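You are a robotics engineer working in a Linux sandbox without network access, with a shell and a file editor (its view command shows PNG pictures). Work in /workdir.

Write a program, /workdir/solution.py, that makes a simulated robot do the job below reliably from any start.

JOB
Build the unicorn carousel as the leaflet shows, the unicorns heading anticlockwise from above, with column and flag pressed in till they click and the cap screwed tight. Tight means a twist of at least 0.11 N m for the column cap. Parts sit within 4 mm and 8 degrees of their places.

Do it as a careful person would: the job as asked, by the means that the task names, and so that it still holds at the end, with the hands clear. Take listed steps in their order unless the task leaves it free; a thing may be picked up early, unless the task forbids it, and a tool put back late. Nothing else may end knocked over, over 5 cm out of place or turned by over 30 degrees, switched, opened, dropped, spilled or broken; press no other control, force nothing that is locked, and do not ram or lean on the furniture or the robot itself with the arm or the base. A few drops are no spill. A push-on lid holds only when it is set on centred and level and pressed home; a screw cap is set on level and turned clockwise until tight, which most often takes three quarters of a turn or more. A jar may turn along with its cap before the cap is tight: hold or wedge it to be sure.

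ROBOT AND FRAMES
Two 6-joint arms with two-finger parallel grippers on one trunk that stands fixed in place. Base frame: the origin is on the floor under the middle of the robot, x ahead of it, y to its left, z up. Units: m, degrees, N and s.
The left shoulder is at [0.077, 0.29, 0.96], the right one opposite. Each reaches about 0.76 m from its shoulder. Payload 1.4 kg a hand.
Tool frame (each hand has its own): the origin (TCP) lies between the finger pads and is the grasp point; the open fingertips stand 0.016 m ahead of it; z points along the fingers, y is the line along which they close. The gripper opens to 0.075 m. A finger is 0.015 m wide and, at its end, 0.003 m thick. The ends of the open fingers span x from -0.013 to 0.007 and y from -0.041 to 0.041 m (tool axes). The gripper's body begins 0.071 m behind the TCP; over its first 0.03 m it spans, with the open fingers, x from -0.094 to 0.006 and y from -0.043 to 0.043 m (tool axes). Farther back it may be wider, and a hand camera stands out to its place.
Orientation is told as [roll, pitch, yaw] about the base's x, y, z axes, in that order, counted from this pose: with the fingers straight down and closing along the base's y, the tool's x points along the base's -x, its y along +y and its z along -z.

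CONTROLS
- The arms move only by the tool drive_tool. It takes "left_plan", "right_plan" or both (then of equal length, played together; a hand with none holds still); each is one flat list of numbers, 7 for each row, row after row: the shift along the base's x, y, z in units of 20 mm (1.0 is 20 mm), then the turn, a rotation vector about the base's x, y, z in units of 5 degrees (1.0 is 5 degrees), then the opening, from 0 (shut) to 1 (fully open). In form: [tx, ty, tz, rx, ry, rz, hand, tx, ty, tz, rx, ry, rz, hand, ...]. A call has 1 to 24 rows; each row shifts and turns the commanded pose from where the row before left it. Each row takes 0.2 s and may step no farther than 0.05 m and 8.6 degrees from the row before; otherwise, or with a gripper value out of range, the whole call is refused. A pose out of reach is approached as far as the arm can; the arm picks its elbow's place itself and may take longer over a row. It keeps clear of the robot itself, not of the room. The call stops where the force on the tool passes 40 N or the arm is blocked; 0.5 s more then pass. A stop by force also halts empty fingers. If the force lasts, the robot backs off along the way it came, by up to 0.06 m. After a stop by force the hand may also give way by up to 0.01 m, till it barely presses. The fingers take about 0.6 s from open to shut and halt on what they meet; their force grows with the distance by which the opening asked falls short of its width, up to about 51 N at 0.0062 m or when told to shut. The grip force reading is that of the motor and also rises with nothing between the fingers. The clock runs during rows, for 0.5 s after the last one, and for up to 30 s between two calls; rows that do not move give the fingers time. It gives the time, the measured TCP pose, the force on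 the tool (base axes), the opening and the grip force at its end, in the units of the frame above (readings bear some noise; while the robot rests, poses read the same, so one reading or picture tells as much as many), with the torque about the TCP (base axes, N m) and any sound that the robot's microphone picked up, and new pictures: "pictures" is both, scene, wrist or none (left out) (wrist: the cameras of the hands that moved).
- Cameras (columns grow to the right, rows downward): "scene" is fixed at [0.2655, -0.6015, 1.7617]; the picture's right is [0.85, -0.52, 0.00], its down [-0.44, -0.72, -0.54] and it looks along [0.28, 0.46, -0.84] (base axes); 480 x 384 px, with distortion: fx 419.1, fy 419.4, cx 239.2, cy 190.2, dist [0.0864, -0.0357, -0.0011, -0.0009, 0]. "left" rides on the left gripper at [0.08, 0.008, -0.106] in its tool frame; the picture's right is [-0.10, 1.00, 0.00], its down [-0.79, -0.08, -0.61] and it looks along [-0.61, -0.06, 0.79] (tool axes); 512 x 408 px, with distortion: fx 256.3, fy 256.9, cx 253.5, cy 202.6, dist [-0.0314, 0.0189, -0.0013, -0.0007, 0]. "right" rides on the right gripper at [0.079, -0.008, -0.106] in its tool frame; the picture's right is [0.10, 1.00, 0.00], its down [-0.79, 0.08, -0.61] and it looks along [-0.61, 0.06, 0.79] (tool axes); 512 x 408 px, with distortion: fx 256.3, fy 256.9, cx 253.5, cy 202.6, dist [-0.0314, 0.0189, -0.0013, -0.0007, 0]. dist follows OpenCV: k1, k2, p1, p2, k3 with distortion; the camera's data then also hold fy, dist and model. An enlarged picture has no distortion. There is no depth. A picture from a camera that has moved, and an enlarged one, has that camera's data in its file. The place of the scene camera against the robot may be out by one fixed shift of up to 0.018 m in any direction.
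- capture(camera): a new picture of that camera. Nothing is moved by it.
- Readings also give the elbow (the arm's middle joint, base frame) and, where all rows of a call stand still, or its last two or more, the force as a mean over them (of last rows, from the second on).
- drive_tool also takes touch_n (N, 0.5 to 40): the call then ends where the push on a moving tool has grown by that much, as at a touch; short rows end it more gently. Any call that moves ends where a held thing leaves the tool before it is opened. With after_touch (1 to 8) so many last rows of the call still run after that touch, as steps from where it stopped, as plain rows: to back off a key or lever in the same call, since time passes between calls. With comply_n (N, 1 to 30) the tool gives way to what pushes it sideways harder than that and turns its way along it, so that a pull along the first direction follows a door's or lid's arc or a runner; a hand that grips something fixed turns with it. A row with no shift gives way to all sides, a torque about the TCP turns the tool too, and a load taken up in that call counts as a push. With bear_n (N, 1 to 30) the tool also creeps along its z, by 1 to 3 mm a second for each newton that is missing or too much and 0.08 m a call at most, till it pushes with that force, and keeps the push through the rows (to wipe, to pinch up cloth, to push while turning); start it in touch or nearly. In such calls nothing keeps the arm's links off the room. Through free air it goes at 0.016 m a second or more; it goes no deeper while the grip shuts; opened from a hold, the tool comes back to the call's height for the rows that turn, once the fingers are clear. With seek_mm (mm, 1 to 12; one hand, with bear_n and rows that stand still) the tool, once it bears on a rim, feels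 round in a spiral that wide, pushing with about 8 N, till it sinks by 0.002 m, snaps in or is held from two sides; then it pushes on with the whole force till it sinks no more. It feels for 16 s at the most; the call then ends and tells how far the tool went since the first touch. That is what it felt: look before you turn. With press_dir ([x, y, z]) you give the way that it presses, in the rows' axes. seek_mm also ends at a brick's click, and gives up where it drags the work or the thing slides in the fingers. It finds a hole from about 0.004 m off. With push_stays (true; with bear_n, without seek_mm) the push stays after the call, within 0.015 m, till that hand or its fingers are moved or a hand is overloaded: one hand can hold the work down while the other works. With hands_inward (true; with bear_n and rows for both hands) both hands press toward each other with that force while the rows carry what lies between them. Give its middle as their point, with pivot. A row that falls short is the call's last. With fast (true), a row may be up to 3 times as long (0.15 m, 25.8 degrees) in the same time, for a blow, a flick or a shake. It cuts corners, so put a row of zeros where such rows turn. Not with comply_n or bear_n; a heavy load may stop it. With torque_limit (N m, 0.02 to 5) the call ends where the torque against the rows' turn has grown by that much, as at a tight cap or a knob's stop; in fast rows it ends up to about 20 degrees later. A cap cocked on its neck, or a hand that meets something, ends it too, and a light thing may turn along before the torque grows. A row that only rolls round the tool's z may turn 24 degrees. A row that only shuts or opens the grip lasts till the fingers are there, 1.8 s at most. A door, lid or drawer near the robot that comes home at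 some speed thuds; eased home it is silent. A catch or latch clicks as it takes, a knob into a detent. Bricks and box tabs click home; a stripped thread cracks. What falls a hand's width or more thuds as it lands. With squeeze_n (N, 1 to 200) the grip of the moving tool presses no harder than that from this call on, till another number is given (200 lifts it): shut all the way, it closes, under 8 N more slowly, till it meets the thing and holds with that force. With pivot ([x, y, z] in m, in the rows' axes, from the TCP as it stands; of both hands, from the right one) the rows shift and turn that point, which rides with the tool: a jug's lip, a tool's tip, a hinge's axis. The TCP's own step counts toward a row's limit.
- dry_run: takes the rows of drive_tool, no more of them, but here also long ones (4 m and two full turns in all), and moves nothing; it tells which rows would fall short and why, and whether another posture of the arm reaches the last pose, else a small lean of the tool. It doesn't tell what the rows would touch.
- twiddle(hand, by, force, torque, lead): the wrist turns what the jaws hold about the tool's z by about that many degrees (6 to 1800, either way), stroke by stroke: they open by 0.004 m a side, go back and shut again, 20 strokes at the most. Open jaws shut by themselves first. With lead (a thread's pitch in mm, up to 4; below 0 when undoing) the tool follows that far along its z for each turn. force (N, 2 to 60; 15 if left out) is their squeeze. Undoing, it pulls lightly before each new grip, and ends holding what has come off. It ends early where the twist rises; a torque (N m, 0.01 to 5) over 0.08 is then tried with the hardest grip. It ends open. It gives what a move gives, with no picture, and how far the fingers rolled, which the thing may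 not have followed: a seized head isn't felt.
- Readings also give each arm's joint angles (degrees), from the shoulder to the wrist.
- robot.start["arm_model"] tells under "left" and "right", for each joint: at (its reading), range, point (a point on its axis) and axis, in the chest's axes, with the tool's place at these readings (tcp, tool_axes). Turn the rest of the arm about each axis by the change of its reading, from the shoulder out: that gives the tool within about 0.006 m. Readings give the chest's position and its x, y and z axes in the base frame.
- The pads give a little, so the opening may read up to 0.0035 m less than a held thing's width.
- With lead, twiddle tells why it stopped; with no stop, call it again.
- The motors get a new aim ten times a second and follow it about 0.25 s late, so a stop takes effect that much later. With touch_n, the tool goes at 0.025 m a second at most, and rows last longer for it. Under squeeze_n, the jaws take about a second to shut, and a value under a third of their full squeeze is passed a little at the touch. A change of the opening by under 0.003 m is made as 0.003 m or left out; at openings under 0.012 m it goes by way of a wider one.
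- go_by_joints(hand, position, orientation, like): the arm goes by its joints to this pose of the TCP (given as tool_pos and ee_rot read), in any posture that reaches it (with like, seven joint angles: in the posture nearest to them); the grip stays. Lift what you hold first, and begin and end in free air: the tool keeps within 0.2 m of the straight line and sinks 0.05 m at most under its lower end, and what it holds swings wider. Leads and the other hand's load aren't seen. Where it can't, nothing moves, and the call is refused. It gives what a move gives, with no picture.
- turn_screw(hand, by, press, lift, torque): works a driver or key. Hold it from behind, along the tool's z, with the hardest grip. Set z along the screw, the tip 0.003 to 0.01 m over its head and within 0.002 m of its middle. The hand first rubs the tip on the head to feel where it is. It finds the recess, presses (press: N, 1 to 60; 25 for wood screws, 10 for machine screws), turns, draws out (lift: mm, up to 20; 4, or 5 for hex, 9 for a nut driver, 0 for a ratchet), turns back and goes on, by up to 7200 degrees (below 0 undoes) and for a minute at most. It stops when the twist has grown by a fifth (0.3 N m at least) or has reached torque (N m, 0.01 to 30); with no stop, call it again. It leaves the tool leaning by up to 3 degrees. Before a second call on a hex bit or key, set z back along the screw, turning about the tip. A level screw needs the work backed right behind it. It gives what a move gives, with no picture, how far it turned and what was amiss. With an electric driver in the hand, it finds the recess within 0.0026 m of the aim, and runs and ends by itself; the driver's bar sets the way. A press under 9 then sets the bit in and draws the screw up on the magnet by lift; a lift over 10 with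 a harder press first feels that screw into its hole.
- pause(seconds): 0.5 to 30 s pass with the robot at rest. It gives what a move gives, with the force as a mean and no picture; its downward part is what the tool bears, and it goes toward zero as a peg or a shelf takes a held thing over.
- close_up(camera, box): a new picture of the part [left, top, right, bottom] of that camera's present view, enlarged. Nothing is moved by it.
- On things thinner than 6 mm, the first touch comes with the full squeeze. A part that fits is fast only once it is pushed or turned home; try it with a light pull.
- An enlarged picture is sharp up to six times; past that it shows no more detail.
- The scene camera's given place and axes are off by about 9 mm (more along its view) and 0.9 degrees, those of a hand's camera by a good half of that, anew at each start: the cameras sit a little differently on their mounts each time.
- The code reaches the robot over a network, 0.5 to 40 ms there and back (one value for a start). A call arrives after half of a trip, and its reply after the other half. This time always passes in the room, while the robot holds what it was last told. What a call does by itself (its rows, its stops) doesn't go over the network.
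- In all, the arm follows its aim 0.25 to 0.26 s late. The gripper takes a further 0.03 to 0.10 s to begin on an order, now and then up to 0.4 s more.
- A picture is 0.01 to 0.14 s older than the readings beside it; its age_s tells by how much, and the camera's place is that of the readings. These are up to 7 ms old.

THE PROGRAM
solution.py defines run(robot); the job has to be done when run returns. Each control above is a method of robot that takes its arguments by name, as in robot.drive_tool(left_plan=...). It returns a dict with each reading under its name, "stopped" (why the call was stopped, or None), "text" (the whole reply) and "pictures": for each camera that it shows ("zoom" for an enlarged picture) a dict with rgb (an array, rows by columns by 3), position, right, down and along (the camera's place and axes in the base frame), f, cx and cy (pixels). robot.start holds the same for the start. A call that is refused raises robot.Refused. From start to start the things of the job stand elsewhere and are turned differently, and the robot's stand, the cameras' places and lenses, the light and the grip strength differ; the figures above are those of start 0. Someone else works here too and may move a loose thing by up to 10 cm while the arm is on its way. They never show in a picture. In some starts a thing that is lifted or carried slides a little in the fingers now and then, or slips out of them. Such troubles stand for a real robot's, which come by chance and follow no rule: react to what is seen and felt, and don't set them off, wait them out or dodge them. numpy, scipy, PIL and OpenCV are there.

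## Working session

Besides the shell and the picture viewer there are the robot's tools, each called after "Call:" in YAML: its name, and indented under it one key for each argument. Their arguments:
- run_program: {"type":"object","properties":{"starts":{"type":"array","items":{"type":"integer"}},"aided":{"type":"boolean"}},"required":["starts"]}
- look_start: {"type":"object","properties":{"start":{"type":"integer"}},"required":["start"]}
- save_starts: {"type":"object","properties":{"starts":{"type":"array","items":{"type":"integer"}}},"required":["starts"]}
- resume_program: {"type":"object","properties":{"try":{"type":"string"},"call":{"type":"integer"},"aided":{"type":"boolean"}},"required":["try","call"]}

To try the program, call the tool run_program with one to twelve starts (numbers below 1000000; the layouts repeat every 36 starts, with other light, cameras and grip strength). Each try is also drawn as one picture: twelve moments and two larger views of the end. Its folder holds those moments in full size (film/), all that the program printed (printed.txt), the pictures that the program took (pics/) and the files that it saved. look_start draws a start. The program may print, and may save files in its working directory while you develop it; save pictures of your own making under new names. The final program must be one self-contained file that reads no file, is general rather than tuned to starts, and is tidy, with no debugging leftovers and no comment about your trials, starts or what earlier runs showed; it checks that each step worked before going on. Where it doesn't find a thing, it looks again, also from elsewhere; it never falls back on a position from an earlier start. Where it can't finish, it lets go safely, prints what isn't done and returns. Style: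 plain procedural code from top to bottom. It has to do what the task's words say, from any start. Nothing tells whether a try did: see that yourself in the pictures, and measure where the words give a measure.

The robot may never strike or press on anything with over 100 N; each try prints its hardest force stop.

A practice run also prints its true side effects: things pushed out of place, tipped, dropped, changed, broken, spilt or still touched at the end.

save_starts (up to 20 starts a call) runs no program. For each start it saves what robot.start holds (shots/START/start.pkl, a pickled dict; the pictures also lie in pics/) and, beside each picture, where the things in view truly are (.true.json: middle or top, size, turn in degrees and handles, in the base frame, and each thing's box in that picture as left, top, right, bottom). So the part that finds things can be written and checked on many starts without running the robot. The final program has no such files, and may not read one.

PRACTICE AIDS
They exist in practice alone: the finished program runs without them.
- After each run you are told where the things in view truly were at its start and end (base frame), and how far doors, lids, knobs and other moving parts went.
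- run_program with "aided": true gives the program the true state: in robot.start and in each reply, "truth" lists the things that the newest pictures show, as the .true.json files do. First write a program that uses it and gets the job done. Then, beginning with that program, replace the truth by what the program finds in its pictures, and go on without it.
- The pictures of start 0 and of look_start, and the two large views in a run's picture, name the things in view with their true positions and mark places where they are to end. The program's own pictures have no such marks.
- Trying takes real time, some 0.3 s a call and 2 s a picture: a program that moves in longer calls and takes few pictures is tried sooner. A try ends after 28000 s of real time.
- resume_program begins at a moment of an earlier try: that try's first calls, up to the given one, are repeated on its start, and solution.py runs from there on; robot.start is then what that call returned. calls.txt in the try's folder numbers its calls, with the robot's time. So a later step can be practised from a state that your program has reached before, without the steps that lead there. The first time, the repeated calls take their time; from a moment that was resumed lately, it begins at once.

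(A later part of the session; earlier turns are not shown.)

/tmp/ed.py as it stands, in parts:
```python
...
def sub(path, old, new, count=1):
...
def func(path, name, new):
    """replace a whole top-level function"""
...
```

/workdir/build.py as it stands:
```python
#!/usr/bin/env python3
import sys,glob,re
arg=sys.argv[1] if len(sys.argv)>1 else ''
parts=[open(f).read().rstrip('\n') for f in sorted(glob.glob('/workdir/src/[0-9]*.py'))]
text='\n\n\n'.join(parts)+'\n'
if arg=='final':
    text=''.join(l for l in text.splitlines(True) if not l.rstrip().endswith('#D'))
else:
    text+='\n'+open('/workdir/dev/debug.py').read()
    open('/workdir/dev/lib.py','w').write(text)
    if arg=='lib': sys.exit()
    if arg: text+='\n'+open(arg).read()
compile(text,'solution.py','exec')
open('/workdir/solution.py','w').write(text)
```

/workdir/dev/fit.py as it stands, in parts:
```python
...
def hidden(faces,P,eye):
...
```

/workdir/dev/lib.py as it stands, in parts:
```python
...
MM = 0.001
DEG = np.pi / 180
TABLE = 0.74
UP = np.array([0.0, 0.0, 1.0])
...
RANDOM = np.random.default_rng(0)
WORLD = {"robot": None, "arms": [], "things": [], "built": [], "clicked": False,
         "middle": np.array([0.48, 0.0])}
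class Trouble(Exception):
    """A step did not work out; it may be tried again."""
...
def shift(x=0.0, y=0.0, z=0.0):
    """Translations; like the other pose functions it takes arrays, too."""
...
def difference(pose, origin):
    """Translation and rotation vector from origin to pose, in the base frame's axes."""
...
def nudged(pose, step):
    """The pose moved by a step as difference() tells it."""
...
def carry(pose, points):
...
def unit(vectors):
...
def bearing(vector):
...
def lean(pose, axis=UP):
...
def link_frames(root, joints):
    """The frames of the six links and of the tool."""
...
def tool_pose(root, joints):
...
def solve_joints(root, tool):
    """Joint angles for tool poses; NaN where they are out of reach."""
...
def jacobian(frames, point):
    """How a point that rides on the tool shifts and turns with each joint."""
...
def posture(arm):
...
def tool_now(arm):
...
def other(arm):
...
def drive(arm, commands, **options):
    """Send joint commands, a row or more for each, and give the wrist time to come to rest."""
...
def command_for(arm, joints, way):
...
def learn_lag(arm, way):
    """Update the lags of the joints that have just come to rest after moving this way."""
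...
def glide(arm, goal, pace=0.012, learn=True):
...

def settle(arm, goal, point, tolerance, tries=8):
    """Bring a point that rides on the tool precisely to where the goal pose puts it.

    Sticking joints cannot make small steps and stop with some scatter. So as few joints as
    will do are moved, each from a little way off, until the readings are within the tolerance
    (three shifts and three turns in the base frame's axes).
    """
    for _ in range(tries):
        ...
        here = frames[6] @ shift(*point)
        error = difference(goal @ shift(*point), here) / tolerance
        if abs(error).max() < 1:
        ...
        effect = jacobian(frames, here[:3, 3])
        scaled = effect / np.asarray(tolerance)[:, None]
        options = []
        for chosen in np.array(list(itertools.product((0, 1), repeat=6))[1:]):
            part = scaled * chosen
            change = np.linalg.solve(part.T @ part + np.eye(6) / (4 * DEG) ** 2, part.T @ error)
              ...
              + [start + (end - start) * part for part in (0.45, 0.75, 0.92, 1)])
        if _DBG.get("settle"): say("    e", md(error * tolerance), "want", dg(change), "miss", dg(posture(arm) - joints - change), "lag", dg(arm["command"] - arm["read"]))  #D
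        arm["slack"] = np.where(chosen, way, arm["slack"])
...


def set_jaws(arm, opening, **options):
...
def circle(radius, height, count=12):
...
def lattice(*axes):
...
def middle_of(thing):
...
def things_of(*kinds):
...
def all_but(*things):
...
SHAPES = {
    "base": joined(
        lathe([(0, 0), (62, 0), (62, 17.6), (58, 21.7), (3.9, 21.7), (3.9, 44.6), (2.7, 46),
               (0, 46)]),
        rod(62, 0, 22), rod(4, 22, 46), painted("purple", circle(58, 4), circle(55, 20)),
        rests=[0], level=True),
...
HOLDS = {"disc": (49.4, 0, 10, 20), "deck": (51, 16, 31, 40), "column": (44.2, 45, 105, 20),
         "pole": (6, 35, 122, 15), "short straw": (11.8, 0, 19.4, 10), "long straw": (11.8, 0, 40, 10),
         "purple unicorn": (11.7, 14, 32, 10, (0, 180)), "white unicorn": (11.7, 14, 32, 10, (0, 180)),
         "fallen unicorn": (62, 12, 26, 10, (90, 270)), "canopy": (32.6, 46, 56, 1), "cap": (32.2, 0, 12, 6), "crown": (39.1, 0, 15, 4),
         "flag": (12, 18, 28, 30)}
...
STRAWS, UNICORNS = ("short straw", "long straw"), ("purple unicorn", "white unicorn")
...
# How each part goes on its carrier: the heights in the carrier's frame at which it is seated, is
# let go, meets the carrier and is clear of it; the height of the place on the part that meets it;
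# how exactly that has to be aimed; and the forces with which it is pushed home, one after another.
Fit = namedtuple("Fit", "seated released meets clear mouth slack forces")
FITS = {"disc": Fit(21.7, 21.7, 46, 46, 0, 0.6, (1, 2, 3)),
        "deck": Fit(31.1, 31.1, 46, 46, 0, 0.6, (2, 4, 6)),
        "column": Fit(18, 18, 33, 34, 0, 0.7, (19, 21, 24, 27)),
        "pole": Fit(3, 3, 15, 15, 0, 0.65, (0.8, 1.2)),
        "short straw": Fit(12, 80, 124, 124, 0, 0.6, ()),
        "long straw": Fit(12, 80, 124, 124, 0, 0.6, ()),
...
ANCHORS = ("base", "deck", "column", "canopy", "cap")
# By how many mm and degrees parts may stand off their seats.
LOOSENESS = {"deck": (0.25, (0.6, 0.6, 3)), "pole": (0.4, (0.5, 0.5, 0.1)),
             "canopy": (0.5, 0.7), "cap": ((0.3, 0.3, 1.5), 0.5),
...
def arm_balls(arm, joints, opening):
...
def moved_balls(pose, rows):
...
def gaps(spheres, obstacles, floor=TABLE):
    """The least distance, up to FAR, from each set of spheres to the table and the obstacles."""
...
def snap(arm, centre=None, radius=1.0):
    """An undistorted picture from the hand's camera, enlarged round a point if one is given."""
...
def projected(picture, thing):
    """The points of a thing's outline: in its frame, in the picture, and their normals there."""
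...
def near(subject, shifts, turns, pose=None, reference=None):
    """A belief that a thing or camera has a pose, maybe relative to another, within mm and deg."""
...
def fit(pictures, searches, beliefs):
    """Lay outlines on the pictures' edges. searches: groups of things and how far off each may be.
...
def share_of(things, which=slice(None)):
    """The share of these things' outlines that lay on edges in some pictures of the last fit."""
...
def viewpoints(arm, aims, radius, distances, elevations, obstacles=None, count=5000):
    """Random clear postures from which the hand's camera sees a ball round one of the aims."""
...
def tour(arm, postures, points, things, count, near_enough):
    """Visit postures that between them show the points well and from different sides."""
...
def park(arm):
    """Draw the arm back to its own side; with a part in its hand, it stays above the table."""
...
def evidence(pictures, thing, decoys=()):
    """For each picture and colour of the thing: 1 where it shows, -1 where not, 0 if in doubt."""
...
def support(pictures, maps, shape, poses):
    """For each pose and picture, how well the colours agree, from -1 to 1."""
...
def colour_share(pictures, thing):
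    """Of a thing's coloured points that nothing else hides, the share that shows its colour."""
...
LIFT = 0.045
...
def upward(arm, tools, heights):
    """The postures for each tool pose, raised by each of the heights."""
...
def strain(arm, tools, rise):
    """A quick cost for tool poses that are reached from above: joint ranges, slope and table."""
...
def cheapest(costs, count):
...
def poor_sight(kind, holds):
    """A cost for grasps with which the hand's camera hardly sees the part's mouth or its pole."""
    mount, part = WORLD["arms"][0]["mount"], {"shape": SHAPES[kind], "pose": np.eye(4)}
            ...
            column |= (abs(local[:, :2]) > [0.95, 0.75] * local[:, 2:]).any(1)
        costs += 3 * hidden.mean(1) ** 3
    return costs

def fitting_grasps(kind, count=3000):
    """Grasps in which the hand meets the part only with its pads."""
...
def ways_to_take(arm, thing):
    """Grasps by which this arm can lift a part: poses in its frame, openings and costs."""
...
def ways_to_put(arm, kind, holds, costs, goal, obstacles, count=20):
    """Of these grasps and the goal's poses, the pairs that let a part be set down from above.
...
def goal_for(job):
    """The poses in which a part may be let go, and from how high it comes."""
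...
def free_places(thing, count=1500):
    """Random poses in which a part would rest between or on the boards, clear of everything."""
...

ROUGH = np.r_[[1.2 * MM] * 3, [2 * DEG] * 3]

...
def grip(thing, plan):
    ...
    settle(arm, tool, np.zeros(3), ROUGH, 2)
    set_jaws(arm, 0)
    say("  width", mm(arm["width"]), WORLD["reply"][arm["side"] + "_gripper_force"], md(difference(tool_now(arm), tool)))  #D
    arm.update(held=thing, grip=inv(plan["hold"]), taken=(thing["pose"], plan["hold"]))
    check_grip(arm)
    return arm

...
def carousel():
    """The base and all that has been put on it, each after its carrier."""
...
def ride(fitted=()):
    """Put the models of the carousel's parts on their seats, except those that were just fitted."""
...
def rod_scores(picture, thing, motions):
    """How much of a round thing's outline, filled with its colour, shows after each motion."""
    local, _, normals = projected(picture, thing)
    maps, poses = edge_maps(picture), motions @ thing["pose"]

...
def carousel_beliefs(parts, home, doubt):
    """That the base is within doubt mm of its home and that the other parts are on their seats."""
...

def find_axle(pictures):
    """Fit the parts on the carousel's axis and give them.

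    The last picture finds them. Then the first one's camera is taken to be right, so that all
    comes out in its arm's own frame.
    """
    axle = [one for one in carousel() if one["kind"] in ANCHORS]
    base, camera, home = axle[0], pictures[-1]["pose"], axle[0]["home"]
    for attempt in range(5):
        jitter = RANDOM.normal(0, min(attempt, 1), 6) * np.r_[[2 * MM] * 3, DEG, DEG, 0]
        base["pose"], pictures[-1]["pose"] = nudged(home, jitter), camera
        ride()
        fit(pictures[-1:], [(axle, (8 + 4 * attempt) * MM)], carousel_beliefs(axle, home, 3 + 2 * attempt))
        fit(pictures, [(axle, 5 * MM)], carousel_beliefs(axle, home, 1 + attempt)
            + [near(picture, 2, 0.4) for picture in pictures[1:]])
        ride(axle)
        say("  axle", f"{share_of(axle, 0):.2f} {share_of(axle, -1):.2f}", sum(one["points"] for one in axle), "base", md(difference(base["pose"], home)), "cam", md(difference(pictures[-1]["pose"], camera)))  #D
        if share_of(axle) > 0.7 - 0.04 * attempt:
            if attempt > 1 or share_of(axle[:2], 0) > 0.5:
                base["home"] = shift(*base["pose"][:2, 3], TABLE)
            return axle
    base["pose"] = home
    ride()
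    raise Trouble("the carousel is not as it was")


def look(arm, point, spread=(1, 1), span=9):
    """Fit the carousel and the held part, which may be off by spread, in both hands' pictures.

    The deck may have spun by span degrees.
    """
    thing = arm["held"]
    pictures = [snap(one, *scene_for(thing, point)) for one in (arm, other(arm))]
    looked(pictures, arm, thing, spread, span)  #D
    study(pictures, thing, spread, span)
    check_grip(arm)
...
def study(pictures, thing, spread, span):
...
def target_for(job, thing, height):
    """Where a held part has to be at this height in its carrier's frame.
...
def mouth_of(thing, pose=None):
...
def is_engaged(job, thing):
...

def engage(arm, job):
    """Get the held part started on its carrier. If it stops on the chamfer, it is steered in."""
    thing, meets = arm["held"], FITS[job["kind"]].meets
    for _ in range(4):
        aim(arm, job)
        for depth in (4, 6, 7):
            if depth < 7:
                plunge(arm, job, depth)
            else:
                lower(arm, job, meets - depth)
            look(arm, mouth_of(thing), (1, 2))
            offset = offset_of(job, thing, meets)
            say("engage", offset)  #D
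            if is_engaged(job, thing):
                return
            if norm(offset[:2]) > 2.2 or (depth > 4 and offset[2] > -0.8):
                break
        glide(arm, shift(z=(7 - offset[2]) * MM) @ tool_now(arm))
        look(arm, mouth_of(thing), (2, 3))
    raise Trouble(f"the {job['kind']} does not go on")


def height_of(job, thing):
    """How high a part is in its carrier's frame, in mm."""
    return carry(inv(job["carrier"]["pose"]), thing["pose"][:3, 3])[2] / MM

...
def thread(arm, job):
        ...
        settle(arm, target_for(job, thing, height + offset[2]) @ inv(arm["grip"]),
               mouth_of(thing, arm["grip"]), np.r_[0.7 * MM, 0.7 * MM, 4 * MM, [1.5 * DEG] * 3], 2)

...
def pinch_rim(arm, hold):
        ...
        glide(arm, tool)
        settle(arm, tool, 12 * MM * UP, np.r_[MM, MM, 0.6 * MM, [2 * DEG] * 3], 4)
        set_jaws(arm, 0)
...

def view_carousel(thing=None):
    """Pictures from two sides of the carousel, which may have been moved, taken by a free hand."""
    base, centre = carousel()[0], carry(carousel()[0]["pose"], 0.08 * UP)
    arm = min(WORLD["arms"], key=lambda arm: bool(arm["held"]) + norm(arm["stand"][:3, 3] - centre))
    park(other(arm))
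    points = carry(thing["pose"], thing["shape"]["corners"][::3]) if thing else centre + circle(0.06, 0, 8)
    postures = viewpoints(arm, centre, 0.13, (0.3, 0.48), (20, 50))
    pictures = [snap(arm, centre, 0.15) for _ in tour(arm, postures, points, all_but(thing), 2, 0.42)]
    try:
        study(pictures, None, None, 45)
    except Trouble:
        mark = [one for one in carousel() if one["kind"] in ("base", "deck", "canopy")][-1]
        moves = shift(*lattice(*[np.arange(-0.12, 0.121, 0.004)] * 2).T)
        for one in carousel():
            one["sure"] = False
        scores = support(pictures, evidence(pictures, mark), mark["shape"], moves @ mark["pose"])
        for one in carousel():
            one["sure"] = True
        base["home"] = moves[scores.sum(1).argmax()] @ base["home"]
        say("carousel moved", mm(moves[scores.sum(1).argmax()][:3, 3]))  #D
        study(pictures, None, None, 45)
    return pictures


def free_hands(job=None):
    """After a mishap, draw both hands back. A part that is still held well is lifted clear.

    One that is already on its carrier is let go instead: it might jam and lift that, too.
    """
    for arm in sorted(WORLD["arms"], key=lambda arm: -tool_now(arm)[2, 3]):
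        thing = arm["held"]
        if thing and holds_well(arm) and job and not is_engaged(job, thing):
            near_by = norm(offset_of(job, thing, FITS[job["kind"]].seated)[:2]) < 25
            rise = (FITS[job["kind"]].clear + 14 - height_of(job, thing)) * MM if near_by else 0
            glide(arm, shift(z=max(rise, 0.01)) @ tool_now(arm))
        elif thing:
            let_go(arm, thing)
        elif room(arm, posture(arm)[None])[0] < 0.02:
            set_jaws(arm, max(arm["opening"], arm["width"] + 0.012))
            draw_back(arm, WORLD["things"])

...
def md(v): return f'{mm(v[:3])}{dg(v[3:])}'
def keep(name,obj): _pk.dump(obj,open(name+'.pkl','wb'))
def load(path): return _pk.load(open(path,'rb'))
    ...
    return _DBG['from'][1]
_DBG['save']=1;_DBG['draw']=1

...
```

```bash
cd /workdir; cat > /tmp/e1.py <<'E'
import sys; sys.path.insert(0,'/workdir/dev')
from ed import *
M='/workdir/src/30_motion.py';H='/workdir/src/80_handling.py';T='/workdir/src/85_turning.py';S='/workdir/src/90_steps.py';P='/workdir/src/75_plans.py';A='/workdir/src/45_parts.py'
sub(M,'''def settle(arm, goal, point, tolerance, tries=8):
    """Bring a point that rides on the tool precisely to where the goal pose puts it.

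    Sticking joints cannot make small steps and stop with some scatter. So as few joints as
    will do are moved, each from a little way off, until the readings are within the tolerance
    (three shifts and three turns in the base frame's axes).
    """''','''def gauge_for(shifts, turns, slant=(0, 0)):
    """A matrix that measures errors against tolerances in mm and degrees; up may be aslant."""
    tolerances = np.diag(np.r_[np.broadcast_to(shifts, 3) * MM, np.broadcast_to(turns, 3) * DEG])
    tolerances[:2, 2] = tolerances[2, 2] * np.asarray(slant)
    return inv(tolerances)


def settle(arm, goal, point, gauge, tries):
    """Bring a point that rides on the tool precisely to where the goal pose puts it.

    Sticking joints cannot make small steps and stop with some scatter. So as few joints as
    will do are moved, each from a little way off, until the readings pass the gauge.
    """''')
sub(M,"error = difference(goal @ shift(*point), here) / tolerance","error = gauge @ difference(goal @ shift(*point), here)")
sub(M,"scaled = effect / np.asarray(tolerance)[:, None]\n        options = []","options = []")
sub(M,"part = scaled * chosen","part = gauge @ effect * chosen")
sub(M,"md(error * tolerance)","md(inv(gauge) @ error)")
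sub(H,"ROUGH = np.r_[[1.2 * MM] * 3, [2 * DEG] * 3]","ROUGH = gauge_for(1.2, 2)")
sub(H,"np.r_[0.7 * MM, 0.7 * MM, 4 * MM, [1.5 * DEG] * 3], 2)","gauge_for((0.7, 0.7, 4), 1.5), 2)")
sub(T,"np.r_[MM, MM, 0.6 * MM, [2 * DEG] * 3], 4)","gauge_for((1, 1, 0.6), 2), 4)")
func(H,'aim','''
def aim(arm, job, aside=(0, 0)):
    """Bring the held part's mouth to just above its carrier's, or to a place aside from that.

    Its last way down is to be made by the shoulder alone, whose arc is allowed for. Gives how far
    from the carrier's axis that arc will pass, as far as the pictures tell.
    """
    thing, way = arm["held"], FITS[job["kind"]]
    for attempt in range(6):
        target, point = target_for(job, thing, way.meets - 1), mouth_of(thing, arm["grip"])
        joints = solve_joints(arm["root"], shift(*aside) @ target @ inv(arm["grip"]))
        if np.isnan(joints).any():
            raise Trouble(f"the place of the {job['kind']} is out of reach")
        frames = link_frames(arm["root"], joints)
        arc = jacobian(frames, carry(frames[6], point))[:3, 1]
        gauge = gauge_for((0.62, 0.62, 1.3), (1, 1, 3 if job["kind"] in UNICORNS else 20),
                          arc[:2] / arc[2])
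        joints[1] += 3.5 * MM / arc[2]
        goal = tool_pose(arm["root"], joints)
        error = difference(goal @ shift(*point), tool_now(arm) @ shift(*point))
        say("aim", attempt, md(error))  #D
        if attempt == 5 or attempt and abs(gauge @ error).max() < 1.2 + 0.15 * attempt:
            return aside - error[:2] + error[2] * arc[:2] / arc[2]
        if norm(error[:3]) > 6 * MM:
            glide(arm, shift(z=2 * MM) @ goal)
        settle(arm, goal, point, gauge, 5)
        say("  settled", md(difference(goal @ shift(*point), tool_now(arm) @ shift(*point))))  #D
        look(arm, mouth_of(thing, target))
''')
func(H,'engage','''
def engage(arm, job):
    """Get the held part started on its carrier. If it stops on the chamfer, it is steered in.

    After a miss, the next aim allows for how the part drifted on its way down.
    """
    thing, meets, drift = arm["held"], FITS[job["kind"]].meets, np.zeros(2)
    for _ in range(6):
        aimed = aim(arm, job, -drift)
        for depth in (4, 6, 7):
            (plunge if depth < 7 else lower)(arm, job, meets - depth)
            look(arm, mouth_of(thing), (1, 2))
            offset = offset_of(job, thing, meets)
            if depth < 7:
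                landed = (mouth_of(thing) - mouth_of(thing, target_for(job, thing, meets - 1)))[:2]
            say("engage", offset, *(["aimed", radial(arm, aimed), "landed", radial(arm, landed)] if depth < 7 else []))  #D
            if is_engaged(job, thing):
                return
            if norm(offset[:2]) > 2.2 or (depth > 4 and offset[2] > -0.8):
                break
        drift += 0.6 * (np.clip(landed - aimed, -1.5 * MM, 1.5 * MM) - drift)
        glide(arm, shift(z=(7 - offset[2]) * MM) @ tool_now(arm))
        look(arm, mouth_of(thing), (2, 3))
    raise Trouble(f"the {job['kind']} does not go on")
''')
func(H,'plunge','''
def plunge(arm, job, height):
    """Lower the held part to a height in its carrier's mouth with the shoulder alone."""
    thing, way = arm["held"], np.array([0, 1, 0, 0, 0, 0])
    for _ in range(3):
        joints, reach = posture(arm), norm((thing["pose"][:3, 3] - arm["root"][:3, 3])[:2])
        angle = (height_of(job, thing) - height) * MM / reach
        drive(arm, [np.where(way, command_for(arm, joints + way * angle * part, way), arm["command"])
                    for part in (0, 0.3, 0.55, 0.8, 1)])
        say("plunge", f"{height_of(job, arm['held']) - FITS[job['kind']].meets:.1f}", dg(posture(arm) - joints), arm["wrench"])  #D
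        if height_of(job, thing) < FITS[job["kind"]].meets + 1.2:
            return
        learn_lag(arm, way)
''')
func(H,'find_axle','''
def find_axle(pictures):
    """Fit the parts on the carousel's axis and give them.

    The last picture finds them. Then the first one's camera is taken to be right, so that all
    comes out in its arm's own frame. If no outlines fit, their colours have to be in place.
    """
    axle = [one for one in carousel() if one["kind"] in ANCHORS]
    base, camera, home = axle[0], pictures[-1]["pose"], axle[0]["home"]
    base["pose"] = home
    ride()
    best = (0.5, [one["pose"] for one in axle + pictures], home)
    for attempt, doubt in enumerate((8, 0, 12, 0, 16, 20, 24)):
        jitter = RANDOM.normal(0, attempt > 1, 6) * np.r_[[2 * MM] * 3, DEG, DEG, 0]
        base["pose"], pictures[-1]["pose"] = nudged(home, jitter), camera
        ride()
        fit(pictures[-1:], [(axle, doubt * MM)], carousel_beliefs(axle, home, max(doubt / 2 - 1, 3)))
        fit(pictures, [(axle, 5 * MM * (doubt > 0))], carousel_beliefs(axle, home, max(doubt / 4 - 1, 1))
            + [near(picture, 2, 0.4) for picture in pictures[1:]])
        say("  axle", f"{share_of(axle, 0):.2f} {share_of(axle, -1):.2f}", sum(one["points"] for one in axle), "base", md(difference(base["pose"], home)), "cam", md(difference(pictures[-1]["pose"], camera)), "deck", dg(difference(axle[1]["pose"], base["pose"])[3:5]) if axle[1:] else "")  #D
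        if share_of(axle) > best[0]:
            shown = doubt > 12 or share_of(axle[:2], 0) > 0.5
            best = (share_of(axle), [one["pose"] for one in axle + pictures],
                    shift(*base["pose"][:2, 3], TABLE) if shown else home)
        if best[0] > 0.7 - 0.03 * attempt:
            break
    for one, pose in zip(axle + pictures, best[1]):
        one["pose"] = pose
    base["home"] = best[2]
    ride(axle)
    if best[0] <= 0.5: say("  colours", *[f"{colour_share(pictures, one):.2f}" for one in axle])  #D
    if best[0] <= 0.5 and max(colour_share(pictures, one) for one in axle[:2]) < 0.6:
        raise Trouble("the carousel is not as it was")
    return axle
''')
sub(A,'"deck": (0.25, (0.6, 0.6, 3))','"deck": ((0.3, 0.3, 0.6), (1.2, 1.2, 3))')
sub(A,"""# let go, meets the carrier and is clear of it; the height of the place on the part that meets it;
# how exactly that has to be aimed; and the forces with which it is pushed home, one after another.""","""# let go, meets the carrier and is clear of it; the height of the place on the part that meets it;
# and the forces with which it is pushed home, one after another.""")
sub(A,"mouth slack forces","mouth forces")
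s=open(A).read()
s=re.sub(r'(Fit\([\d., ]+), 0\.(6|65|7), \(',r'\1, (',s);open(A,'w').write(s)
sub(H,"    local, _, normals = projected(picture, thing)\n","    local, _, normals = (drawn if thing[\"shape\"][\"paint\"] else projected)(picture, thing)\n")
sub(H,'''    set_jaws(arm, 0)
    say("  width"''','''    set_jaws(arm, 0)
    if thing["kind"] in UNICORNS and arm["width"] < 11 * MM:
        say("  squashed", mm(arm["width"]))  #D
        set_jaws(arm, 0, squeeze_n=1)       # squashed foam would not go on its pole
    say("  width"''')
sub(P,'''        costs += 3 * hidden.mean(1) ** 3
''','''        x, y, z, r = np.moveaxis(moved_balls(holds @ mount, hand), -1, 0)
        overhang = np.where(np.hypot(x, y) < 0.016, mouth[2] - z + r, 0).max(1)
        costs += 3 * hidden.mean(1) ** 3 + np.clip(overhang / MM, 0, 3)
''')
sub(P,'''    """A cost for grasps with which the hand's camera hardly sees the part's mouth or its pole."""''','''    """A cost for grasps with which the hand's camera hardly sees the part's mouth or its pole,
    or with which the fingertips would meet the pole first."""''')
func(S,'view_carousel','''
def view_carousel(thing=None):
    """Pictures from two sides of the carousel, which may have been moved, taken by a free hand.

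    A thing that may be sitting on it is taken to hide what is behind, if its colours show.
    """
    base, centre = carousel()[0], carry(carousel()[0]["pose"], 0.08 * UP)
    arm = min(WORLD["arms"], key=lambda arm: bool(arm["held"]) + norm(arm["stand"][:3, 3] - centre))
    park(other(arm))
    points = carry(thing["pose"], thing["shape"]["corners"][::3]) if thing else centre + circle(0.06, 0, 8)
    postures = viewpoints(arm, centre, 0.13, (0.3, 0.48), (20, 50))
    pictures = [snap(arm, centre, 0.15) for _ in tour(arm, postures, points, all_but(thing), 2, 0.42)]
    if thing:
        thing["sure"] = colour_share(pictures, thing) > 0.5
    try:
        study(pictures, None, None, 45)
    except Trouble:
        home = base["home"]
        base["home"] = carousel_move(pictures) @ home
        try:
            study(pictures, None, None, 45)
        except Trouble:
            base["pose"] = base["home"] = home
            ride()
            raise
    return pictures


def carousel_move(pictures):
    """The shift over the table that lays the carousel's widest part best on its colours."""
    mark = [one for one in carousel() if one["kind"] in ("base", "deck", "canopy")][-1]
    moves = shift(*lattice(*[np.arange(-0.12, 0.121, 0.004)] * 2).T)
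    for one in carousel():
        one["sure"] = False
    scores = support(pictures, evidence(pictures, mark), mark["shape"], moves @ mark["pose"]).sum(1)
    for one in carousel():
        one["sure"] = True
    say("carousel moved", mm(moves[scores.argmax()][:3, 3]))  #D
    return moves[scores.argmax()]
''')
s=open('/workdir/dev/debug.py').read()
if 'def radial' not in s:
    s=s.replace("def keep(","def radial(arm,v):\n    u=unit((arm['held']['pose'][:3,3]-arm['root'][:3,3])[:2]);return mm([v@u,v@[-u[1],u[0]]])\ndef keep(",1).replace("_DBG['save']=1;","_DBG['looks']=1;_DBG['save']=1;");open('/workdir/dev/debug.py','w').write(s)
E
python3 /tmp/e1.py; grep -n "Fit(" src/45_parts.py | head -14; grep -n "slack" src/8*.py src/9*.py; ./build.py lib; cat > dev/o1.py <<'E'
from lib import *
load_world('/workdir/runs/063_start6/s07.pkl')
for kind in ('white unicorn','short straw','long straw'):
    poses,costs=fitting_grasps(kind);poses,costs=SHAPES[kind]['grasps']
    el=np.degrees(np.arcsin(-poses[:,2,2]))
    print(kind,len(costs),[f"{a}:{costs[(el>a)&(el<=a+20)].min(initial=9):.1f}/{np.sum(costs[(el>a)&(el<=a+20)]<1.5)}" for a in range(-30,90,20)])
E
./py o1.py
```

```text
140:FITS = {"disc": Fit(21.7, 21.7, 46, 46, 0, (1, 2, 3)),
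141:        "deck": Fit(31.1, 31.1, 46, 46, 0, (2, 4, 6)),
142:        "column": Fit(18, 18, 33, 34, 0, (19, 21, 24, 27)),
143:        "pole": Fit(3, 3, 15, 15, 0, (0.8, 1.2)),
144:        "short straw": Fit(12, 80, 124, 124, 0, ()),
145:        "long straw": Fit(12, 80, 124, 124, 0, ()),
146:        "purple unicorn": Fit(17.9, 85.5, 110.5, 124, 13.5, ()),
147:        "white unicorn": Fit(38.5, 85.5, 110.5, 124, 13.5, ()),
148:        "canopy": Fit(91.3, 119, 119, 159, 40, ()),
149:        "cap": Fit(155.5, 155.5, 159, 159, 0, (0, 0.5, 1)),
150:        "crown": Fit(135.2, 140, 162.9, 173, 0, (0.5, 1, 2)),
151:        "flag": Fit(13, 13, 22.8, 22.8, 0, (8, 12, 16, 20, 25))}
white unicorn 6000 ['-30:0.2/91', '-10:0.4/174', '10:0.2/148', '30:0.1/136', '50:0.1/125', '70:0.4/72']
short straw 6000 ['-30:0.1/118', '-10:0.2/188', '10:0.1/197', '30:0.1/248', '50:0.1/192', '70:0.1/320']
long straw 6000 ['-30:0.1/293', '-10:0.0/444', '10:0.1/437', '30:0.1/475', '50:0.1/356', '70:0.1/528']
```

```bash
cd /workdir; cat > dev/t_x.py <<'E'
_bring=bring
def bring(arm,job):
    if job['kind'] in UNICORNS and not _DBG.get('forced'):
        _DBG['forced']=1;say('FORCED regrip');lay_aside(arm);raise Trouble('test')
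    _bring(arm,job)
E
./build.py dev/t_x.py
```

```text
(no output)
```

Call:
run_program:
  starts: [6,7,8,9]

```text
start 6: the program ran to its end; ended at 2148 s after 1116 calls; force stops 0; side effects: none; picture: runs/064_start6/film.png
truly, at the start (base frame, m): carousel base middle [0.39, 0.0, 0.763], turned -90.0 degrees; bearing disc middle [0.352, -0.137, 0.745], turned 130.0 degrees; carousel deck middle [0.597, -0.398, 0.761], turned -113.0 degrees; carousel pole middle [0.352, -0.236, 0.811], turned -92.0 degrees; long straw middle [0.297, -0.35, 0.769], turned 106.0 degrees; foam unicorn middle [0.269, 0.426, 0.779], turned 175.0 degrees; carousel pole middle [0.351, -0.286, 0.811], turned -92.0 degrees; short straw middle [0.53, -0.248, 0.758], turned -40.0 degrees; foam unicorn middle [0.265, 0.376, 0.779], turned 175.0 degrees; carousel pole middle [0.349, -0.336, 0.811], turned -92.0 degrees; long straw middle [0.507, -0.066, 0.76], turned 1.0 degrees; foam unicorn middle [0.261, 0.326, 0.779], turned 175.0 degrees; carousel pole middle [0.347, -0.386, 0.811], turned -92.0 degrees; short straw middle [0.208, -0.343, 0.749], turned 103.0 degrees; foam unicorn middle [0.257, 0.276, 0.779], turned 175.0 degrees; striped canopy middle [0.448, 0.256, 0.777], turned -7.0 degrees
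truly, at the end (base frame, m): carousel base middle [0.39, 0.002, 0.763], turned -90.0 degrees; bearing disc middle [0.39, 0.002, 0.767], turned 116.0 degrees; carousel deck middle [0.39, 0.002, 0.787], turned -19.0 degrees; carousel pole middle [0.372, -0.051, 0.837], turned 56.0 degrees; long straw middle [0.408, 0.055, 0.807], turned 111.0 degrees; foam unicorn middle [0.269, 0.426, 0.779], turned 176.0 degrees; carousel pole middle [0.337, 0.021, 0.837], turned -5.0 degrees; short straw middle [0.337, 0.02, 0.796], turned 37.0 degrees; foam unicorn middle [0.265, 0.376, 0.779], turned 176.0 degrees; carousel pole middle [0.442, -0.013, 0.837], turned 26.0 degrees; long straw middle [0.371, -0.051, 0.807], turned 28.0 degrees; foam unicorn middle [0.261, 0.326, 0.779], turned 176.0 degrees; carousel pole middle [0.408, 0.055, 0.837], turned -154.0 degrees; short straw middle [0.443, -0.015, 0.796], turned -99.0 degrees; foam unicorn middle [0.298, -0.093, 0.77], turned -74.0 degrees; striped canopy middle [0.448, 0.256, 0.777], turned -7.0 degrees
Stopped, because the purple unicorn does not go on. Not done: the unicorns, the canopy, the cap, screwing the cap tight, the crown, the flag

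start 7: the program ran to its end; ended at 1114 s after 419 calls; force stops 1, the hardest at 40 N; side effects: none; picture: runs/064_start7/film.png
truly, at the start (base frame, m): carousel base middle [0.531, 0.02, 0.763], turned -95.0 degrees; bearing disc middle [0.687, -0.082, 0.745], turned -149.0 degrees; carousel deck middle [0.617, -0.366, 0.764], turned -36.0 degrees; carousel pole middle [0.477, -0.227, 0.811], turned -90.0 degrees; long straw middle [0.401, -0.462, 0.745], turned -179.0 degrees; foam unicorn middle [0.438, 0.407, 0.779], turned 177.0 degrees; carousel pole middle [0.477, -0.277, 0.811], turned -90.0 degrees; short straw middle [0.518, -0.205, 0.758], turned -167.0 degrees; foam unicorn middle [0.435, 0.357, 0.779], turned 177.0 degrees; carousel pole middle [0.477, -0.327, 0.811], turned -90.0 degrees; long straw middle [0.462, -0.476, 0.745], turned -152.0 degrees; foam unicorn middle [0.433, 0.307, 0.779], turned 177.0 degrees; carousel pole middle [0.477, -0.377, 0.811], turned -90.0 degrees; short straw middle [0.362, -0.107, 0.749], turned -51.0 degrees; foam unicorn middle [0.43, 0.257, 0.779], turned 177.0 degrees; striped canopy middle [0.618, 0.362, 0.777], turned 34.0 degrees
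truly, at the end (base frame, m): carousel base middle [0.531, 0.02, 0.763], turned -95.0 degrees; bearing disc middle [0.709, -0.01, 0.745], turned -173.0 degrees; carousel deck middle [0.617, -0.366, 0.764], turned -36.0 degrees; carousel pole middle [0.477, -0.227, 0.811], turned -90.0 degrees; long straw middle [0.401, -0.462, 0.745], turned -179.0 degrees; foam unicorn middle [0.438, 0.407, 0.779], turned 177.0 degrees; carousel pole middle [0.477, -0.277, 0.811], turned -90.0 degrees; short straw middle [0.518, -0.205, 0.758], turned -167.0 degrees; foam unicorn middle [0.435, 0.357, 0.779], turned 177.0 degrees; carousel pole middle [0.477, -0.327, 0.811], turned -90.0 degrees; long straw middle [0.462, -0.476, 0.745], turned -152.0 degrees; foam unicorn middle [0.433, 0.307, 0.779], turned 177.0 degrees; carousel pole middle [0.477, -0.377, 0.811], turned -90.0 degrees; short straw middle [0.362, -0.107, 0.749], turned -51.0 degrees; foam unicorn middle [0.43, 0.257, 0.779], turned 177.0 degrees; striped canopy middle [0.618, 0.362, 0.777], turned 34.0 degrees
Stopped, because the disc cannot be taken or pushed. Not done: the bearing disc, the deck, the column, the poles, the straws, the unicorns, the canopy, the cap, screwing the cap tight, the crown, the flag

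start 8: the program ran to its end; ended at 780 s after 341 calls; force stops 0; side effects: none; picture: runs/064_start8/film.png
truly, at the start (base frame, m): carousel base middle [0.55, 0.011, 0.763], turned -92.0 degrees; bearing disc middle [0.574, -0.191, 0.753], turned -4.0 degrees; carousel deck middle [0.636, -0.344, 0.764], turned -74.0 degrees; carousel pole middle [0.495, -0.271, 0.811], turned -81.0 degrees; long straw middle [0.452, -0.023, 0.76], turned 60.0 degrees; foam unicorn middle [0.518, 0.45, 0.779], turned 172.0 degrees; carousel pole middle [0.503, -0.32, 0.811], turned -81.0 degrees; short straw middle [0.404, -0.076, 0.749], turned 176.0 degrees; foam unicorn middle [0.511, 0.401, 0.779], turned 172.0 degrees; carousel pole middle [0.511, -0.37, 0.811], turned -81.0 degrees; long straw middle [0.408, -0.042, 0.76], turned -44.0 degrees; foam unicorn middle [0.505, 0.351, 0.779], turned 172.0 degrees; carousel pole middle [0.519, -0.419, 0.811], turned -81.0 degrees; short straw middle [0.68, -0.215, 0.758], turned 53.0 degrees; foam unicorn middle [0.498, 0.301, 0.779], turned 172.0 degrees; striped canopy middle [0.69, 0.4, 0.777], turned 138.0 degrees
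truly, at the end (base frame, m): carousel base middle [0.549, 0.009, 0.763], turned -92.0 degrees; bearing disc middle [0.55, 0.009, 0.767], turned 0.0 degrees; carousel deck middle [0.55, 0.01, 0.787], turned 12.0 degrees; carousel pole middle [0.495, -0.271, 0.811], turned -81.0 degrees; long straw middle [0.452, -0.023, 0.76], turned 60.0 degrees; foam unicorn middle [0.518, 0.45, 0.779], turned 172.0 degrees; carousel pole middle [0.503, -0.32, 0.811], turned -81.0 degrees; short straw middle [0.404, -0.076, 0.749], turned 176.0 degrees; foam unicorn middle [0.511, 0.401, 0.779], turned 172.0 degrees; carousel pole middle [0.511, -0.37, 0.811], turned -81.0 degrees; long straw middle [0.408, -0.042, 0.76], turned -44.0 degrees; foam unicorn middle [0.505, 0.351, 0.779], turned 172.0 degrees; carousel pole middle [0.519, -0.419, 0.811], turned -81.0 degrees; short straw middle [0.68, -0.215, 0.758], turned 53.0 degrees; foam unicorn middle [0.498, 0.301, 0.779], turned 172.0 degrees; striped canopy middle [0.69, 0.4, 0.777], turned 138.0 degrees
Stopped, because the column cannot be taken or pushed. Not done: the column, the poles, the straws, the unicorns, the canopy, the cap, screwing the cap tight, the crown, the flag

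start 9: the program ran to its end; ended at 2627 s after 1419 calls; force stops 0; side effects: none; picture: runs/064_start9/film.png
truly, at the start (base frame, m): carousel base middle [0.463, -0.008, 0.763], turned -87.0 degrees; bearing disc middle [0.307, -0.078, 0.745], turned 92.0 degrees; carousel deck middle [0.549, -0.417, 0.764], turned 162.0 degrees; carousel pole middle [0.38, -0.256, 0.811], turned -87.0 degrees; long straw middle [0.346, -0.502, 0.76], turned -108.0 degrees; foam unicorn middle [0.344, 0.4, 0.779], turned 180.0 degrees; carousel pole middle [0.383, -0.306, 0.811], turned -87.0 degrees; short straw middle [0.455, -0.257, 0.758], turned 166.0 degrees; foam unicorn middle [0.344, 0.35, 0.779], turned -180.0 degrees; carousel pole middle [0.386, -0.356, 0.811], turned -87.0 degrees; long straw middle [0.27, -0.183, 0.76], turned 172.0 degrees; foam unicorn middle [0.344, 0.3, 0.779], turned -180.0 degrees; carousel pole middle [0.389, -0.406, 0.811], turned -87.0 degrees; short straw middle [0.271, -0.232, 0.749], turned 55.0 degrees; foam unicorn middle [0.344, 0.25, 0.779], turned -180.0 degrees; striped canopy middle [0.538, 0.345, 0.777], turned 116.0 degrees
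truly, at the end (base frame, m): carousel base middle [0.463, -0.008, 0.763], turned -87.0 degrees; carousel deck middle [0.463, -0.008, 0.787], turned -174.0 degrees; carousel pole middle [0.406, -0.012, 0.837], turned -9.0 degrees; long straw middle [0.469, -0.064, 0.807], turned -150.0 degrees; foam unicorn middle [0.344, 0.4, 0.779], turned -180.0 degrees; carousel pole middle [0.469, -0.064, 0.837], turned 21.0 degrees; short straw middle [0.407, -0.014, 0.796], turned -151.0 degrees; foam unicorn middle [0.344, 0.35, 0.779], turned -180.0 degrees; carousel pole middle [0.457, 0.047, 0.837], turned -129.0 degrees; long straw middle [0.456, 0.047, 0.807], turned 169.0 degrees; foam unicorn middle [0.526, 0.203, 0.779], turned -163.0 degrees; carousel pole middle [0.519, 0.001, 0.837], turned -9.0 degrees; short straw middle [0.519, -0.001, 0.796], turned 89.0 degrees; foam unicorn middle [0.344, 0.25, 0.779], turned -180.0 degrees; striped canopy middle [0.538, 0.345, 0.777], turned 116.0 degrees; roof crown middle [0.384, 0.096, 0.752], turned 94.0 degrees
Stopped, because the white unicorn does not go on. Not done: the unicorns, the canopy, the cap, screwing the cap tight, the crown, the flag
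```

```bash
cd /workdir; python3 dev/stages.py 064 | cut -c1-170; for r in 064_start6 064_start9; do awk '/saved s07/{f=1} f' runs/$r/log.txt | grep -E "take|width|squash|MISHAP|FORCED" | cut -c1-110 | head -12; done
```

```text
disc
    6:p0.7/2.0 p0.5/2.2 L0.2/7.2 
    7:!!!!!!!!!
    8:p0.2/3.8 
    9:p0.7/2.4 p0.7/2.4 L0.6/6.1 
deck
    6:p0.6/2.3 p0.5/4.1 
    8:p0.7/2.2 p0.6/2.3 L0.5/6.1 
    9:p0.5/2.3 p0.4/2.4 L0.5/7.7 
column
    6:p1.5/1.2 p0.7/5.3 
    8:!!!!!!!!!
    9:p1.0/3.4 
pole
    6:p1.4/-0.2 p1.2/0.0 |p0.6/3.8 
    6:p0.3/3.5 
    6:!|p0.9/0.5 p0.5/0.8 L0.3/8.1 
    6:p5.4/-1.0 |p3.8/-0.2 |p0.4/0.2 p0.1/7.8 
    9:p0.2/2.2 p0.2/5.5 
    9:p0.2/1.1 p0.3/3.2 
    9:p1.8/-0.2 p2.8/-0.1 |p1.3/-0.0 p1.1/0.7 |p2.3/-1.1 |p0.5/1.4 p0.2/5.3 
    9:p0.2/3.5 
straw
    6:p0.7/2.3 p1.0/5.1 
    6:p0.7/2.2 p0.4/4.1 
    6:p0.7/5.3 
    6:p0.4/-1.1 p0.4/1.2 L1.0/2.6 |p0.4/2.0 p0.6/5.4 !
    9:p0.2/2.6 
    9:p0.6/2.7 
    9:p0.5/1.5 p0.5/2.5 L0.3/9.1 
    9:!|p1.0/0.6 p1.4/0.5 |p0.4/2.1 p0.3/3.0 
unicorn
    6:!!!!|p0.9/-0.2 p1.3/0.0 |p0.8/0.3 p0.3/-0.2 |p0.5/-0.0 p1.2/-0.2 |p0.3/-0.8 p1.6/0.3 |p1.5/-0.2 p1.2/-0.2 |p1.0/0.1 p1.3/0.5 !!!!|p0.5/-0.7 p0.5/-0.3 |p0.5/-0.6 p1.
    9:!|p0.3/-2.3 p0.2/-2.5 |p0.4/-2.5 p0.2/-1.9 |p2.5/-1.8 |p0.2/-2.6 p0.6/-2.2 |p0.8/-2.4 p1.0/-1.9 |p0.9/-2.4 p0.6/-2.0 !!!|p1.1/-3.5 p3.7/-2.7 |p6.3/-2.2 |p3.0/-2.4 |
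[657|1268] take purple unicorn left share 0.65 colours 0.64 [0.6 0.6 1.9][ 0.61  0.55 -0.18]
[660|1275]   width 11.2 25.4 [ 0.6 -0.1 -0.8][-0.29 -0.2  -0.18]
[661|1277] FORCED regrip
[665|1286] MISHAP test
[679|1317] take purple unicorn left share 0.67 colours 0.69 [ 1.2 -0.6 -0. ][-0.32 -0.36 -0.79]
[683|1326]   squashed 8.6
[684|1327]   width 6.7 32.7 [ 0.1 -0.5 -0.5][-0.29  0.04 -0.46]
[684|1327] MISHAP the hand is not holding the purple unicorn properly
[698|1357] take purple unicorn left share 0.63 colours 0.65 [ 0.3 -0.5 -0.1][ 0.05 -0.17  0.26]
[702|1366]   squashed 8.6
[703|1368]   width 6.7 33.6 [-0.2 -0.3 -0.1][-0.24  0.04 -0.14]
[703|1368] MISHAP the hand is not holding the purple unicorn properly
[695|1329] take white unicorn left share 0.74 colours 0.67 [-0.3  0.1  2.1][-0.53 -0.17 -0.08]
[699|1339]   width 11.5 22.7 [-0.   0.1 -1. ][-0.21 -0.24  0.06]
[700|1342] FORCED regrip
[704|1353] MISHAP test
[722|1398] take white unicorn left share 0.46 colours 0.59 [-0.6  1.5  0.2][ 0.56  1.24 -0.91]
[725|1405]   squashed 8.8
[726|1406]   width 7.0 28.3 [ 2.2 -0.4  0.6][-0.97 -0.02 -0.16]
[869|1602] MISHAP the white unicorn does not go on
[889|1660] take white unicorn left share 0.71 colours 0.47 [-0.1 -0.2  0.4][-0.37 -1.04 -0.41]
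[893|1669]   squashed 8.8
[894|1670]   width 6.6 38.0 [ 0.3 -0.1  0.3][-0.39 -0.03 -0.19]
[894|1670] MISHAP the hand is not holding the white unicorn properly
```

```bash
cd /workdir; awk '/saved s02/{f=1} f' runs/064_start7/log.txt | grep -Ev "axle|gap|settled" | cut -c1-150 | head -40; echo; awk '/saved s04/{f=1} f' runs/064_start8/log.txt | grep -Ev "axle|gap|settled" | cut -c1-150 | head -20
```

```text
[216|548] saved s02
[216|548] PUT disc real 235
[216|548] shove right 6.2 [657.1 -40.1 756.  671.9 -79.5 756. ] [ 0.69  0.26 -0.68]
[229|585] recognise disc share 0.86 colours 1.00 [694.9 -97.9 746.6] lean 0.2 moved 3.7
[229|585] shove right 7.6 [ 709.7 -137.2  755.2  694.   -97.6  755.2] [ 0.75  0.06 -0.66]
[243|626] recognise disc share 0.81 colours 0.97 [686.  -73.8 745.1] lean 0.2 moved 0.8
[243|626] shove right 6.6 [667.9 -39.1 755.9 673.5 -90.6 755.9] [ 0.68  0.29 -0.68]
[255|658] recognise disc share 0.87 colours 0.81 [ 700.9 -109.5  746.7] lean 0.8 moved 12.7
[255|658] shove right 7.7 [ 701.4 -144.2  754.8  679.2 -117.8  754.8] [ 0.76  0.11 -0.64]
[266|687] recognise disc share 0.77 colours 0.92 [700.5 -94.  744.4] lean 0.6 moved 11.9
[266|687] shove right 8.3 [ 703.4 -128.9  755.4  691.8 -100.2  755.4] [ 0.72  0.15 -0.68]
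[269|697] EVENT right ['stopped in row 7 (right hand): the force on the tool passed its limit at 40 N (the readings are from after the stop); the comm
[269|697] MISHAP the right arm was stopped
[282|729] recognise disc share 0.79 colours 0.94 [700.3 -85.3 745.5] lean 0.2 moved 9.3
[282|729] shove right 9.8 [ 707.5 -123.5  755.2  685.9  -70.   755.2] [ 0.7   0.24 -0.67]
[295|763] recognise disc share 0.85 colours 0.98 [692.6 -48.  746.9] lean 0.4 moved 7.4
[295|763] shove right 11.4 [676.2 -95.9 755.  684.8 -61.2 755. ] [ 0.64  0.39 -0.66]
[308|797] recognise disc share 0.72 colours 0.97 [697.1 -27.2 744.8] lean 0.4 moved 2.0
[308|797] MISHAP the disc cannot be taken or pushed
[320|829] recognise disc share 0.78 colours 0.99 [696.5 -27.9 745.7] lean 0.1 moved 0.8
[320|829] shove right 13.4 [676.7   3.  755.8 684.9 -26.7 755.8] [ 0.61  0.46 -0.65]
[333|866] recognise disc share 0.77 colours 0.99 [707.5 -42.9 745.1] lean 0.5 moved 6.3
[333|866] MISHAP the disc cannot be taken or pushed
[348|909] recognise disc share 0.87 colours 0.99 [706.9 -43.3 746.4] lean 0.5 moved 1.3
[348|909] MISHAP the disc cannot be taken or pushed
[363|952] recognise disc share 0.78 colours 1.00 [707.  -42.9 746. ] lean 0.2 moved 0.9
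[363|952] MISHAP the disc cannot be taken or pushed
[373|982] recognise disc share 0.73 colours 0.98 [707.4 -43.1 745.2] lean 0.3 moved 0.3
[373|982] MISHAP the disc cannot be taken or pushed
[385|1017] recognise disc share 0.85 colours 0.91 [706.3 -43.6 746.5] lean 0.3 moved 1.9
[385|1017] shove right 10.9 [706.6 -87.7 755.7 682.3 -39.2 755.7] [ 0.61  0.46 -0.65]
[396|1045] recognise disc share 0.66 colours 1.00 [703.7  -2.4 744.5] lean 0.4 moved 15.5
[396|1045] MISHAP the disc cannot be taken or pushed
[407|1078] recognise disc share 0.62 colours 0.91 [704.4  -3.  744. ] lean 1.0 moved 1.7
[407|1078] MISHAP the disc cannot be taken or pushed
[418|1108] recognise disc share 0.86 colours 0.96 [702.2  -3.5 745.8] lean 0.5 moved 0.8
[418|1108] MISHAP the disc cannot be taken or pushed
[419|1114] saved end

[248|548] saved s04
[248|548] PUT column real 250
[248|548] shove left 9.7 [690.9 159.8 755.8 686.5  98.5 755.8] [ 0.73 -0.22 -0.65]
[264|594] recognise column share 0.86 colours 0.51 [702.6  15.4 761.4] lean 90.9 moved 12.7
[264|594] MISHAP the column cannot be taken or pushed
[268|605]   spin found 43 [47. 46. 17. -4.]
[272|613] recognise column share 0.81 colours 0.49 [701.9  14.9 761.2] lean 91.1 moved 1.4
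[272|613] MISHAP the column cannot be taken or pushed
[281|635] recognise column share 0.83 colours 0.46 [701.6  14.5 760.5] lean 91.3 moved 2.4
[281|635] MISHAP the column cannot be taken or pushed
[292|666] recognise column share 0.86 colours 0.38 [702.   15.1 761.2] lean 91.0 moved 3.3
[292|666] MISHAP the column cannot be taken or pushed
[304|694] recognise column share 0.73 colours 0.23 [702.4  13.8 762.1] lean 91.2 moved 1.8
[304|694] MISHAP the column cannot be taken or pushed
[312|712] recognise column share 0.84 colours 0.41 [701.6  14.8 761.1] lean 91.1 moved 2.1
[312|712] MISHAP the column cannot be taken or pushed
[322|736] recognise column share 0.84 colours 0.39 [701.6  14.7 761. ] lean 91.1 moved 2.4
[322|736] MISHAP the column cannot be taken or pushed
[331|756] recognise column share 0.84 colours 0.38 [701.6  14.7 760.4] lean 91.1 moved 2.8
[331|756] MISHAP the column cannot be taken or pushed
```

```bash
cd /workdir; cat > dev/o2.py <<'E'
from lib import *
import sys
load_world(f'/workdir/runs/{sys.argv[1]}.pkl')
kind=sys.argv[2];t=things_of(kind)[0]
for o in WORLD['things']:
    if norm(middle_of(o)-middle_of(t))<.25 or o['kind'] in('leaflet','unknown'): print(o['kind'],mm(o['pose'][:3,3]),dg(bearing(o['pose'][:3,0])),dg(lean(o['pose'])))
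for arm in WORLD['arms']:
    holds,costs=fitting_grasps(kind);tools=t['pose']@holds
    s=strain(arm,tools,LIFT);ok=np.isfinite(s)
    print(arm['side'],'strain ok',ok.sum(),(s+costs)[ok].min(initial=99))
    if not ok.any(): continue
    keep=cheapest(s+costs,900);J=upward(arm,tools[keep],(0,.02,LIFT))
    op=np.full(len(keep),HOLDS[kind][0]*MM+.01)
    for o in all_but(t):
        g=gaps(arm_balls(arm,J[:,0],op),[o])
        if (g<0.003).mean()>.05: print('   ',o['kind'],(g<0).mean().round(2),(g<.003).mean().round(2),mm(g.max()))
    h,o,c=ways_to_take(arm,t);print(len(c),c[:3])
    carrier={'disc':'base','column':'deck'}[kind]
    goal=goal_for(job_for(kind,things_of(carrier)[0]))
    print('put',len(ways_to_put(arm,kind,h,c,goal,all_but(t))), 'free', len(free_places(t)))
E
./py o2.py 064_start7/s02 disc; ./py o2.py 064_start8/s04 column
```

```text
walls [548.9   2.  740. ] 0.0 0.0
base [525.4  25.1 740. ] 0.0 0.0
leaflet [756.9  -4.7 740.9] -91.66 30.51
column [ 375.2 -136.5  764.4] 124.56 91.08
disc [682.5 -74.4 740.2] -128.62 0.53
crown [ 593.7 -237.2  748.7] -164.85 0.45
short straw [ 515.  -199.8  748.5] -145.66 0.34
left strain ok 0 99.0
right strain ok 0 99.0
walls [577.8 -15.  740. ] 0.0 0.0
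base [537.2   7.4 740.5] 0.0 0.19
leaflet [813.2  24.8 744.6] -88.99 30.24
deck [537.2   7.5 771.6] 59.81 0.19
column [701.9 -19.2 764.5] -178.45 91.16
disc [537.2   7.4 762.2] 100.61 0.19
cap [ 745.8 -112.5  740.1] 169.79 0.26
left strain ok 0 99.0
right strain ok 0 99.0
```

```bash
cd /workdir; ./py - <<'E' 2>&1 | tail -3
E
python3 - <<'E'
import cv2,numpy as np
a=[cv2.imread(f'/workdir/runs/064_start{s}/pics/000_scene.png') for s in (7,8)]
cv2.imwrite('/tmp/a.png',cv2.resize(np.hstack(a),None,fx=1.5,fy=1.5,interpolation=cv2.INTER_CUBIC))
E
```

```text
(no output)
```

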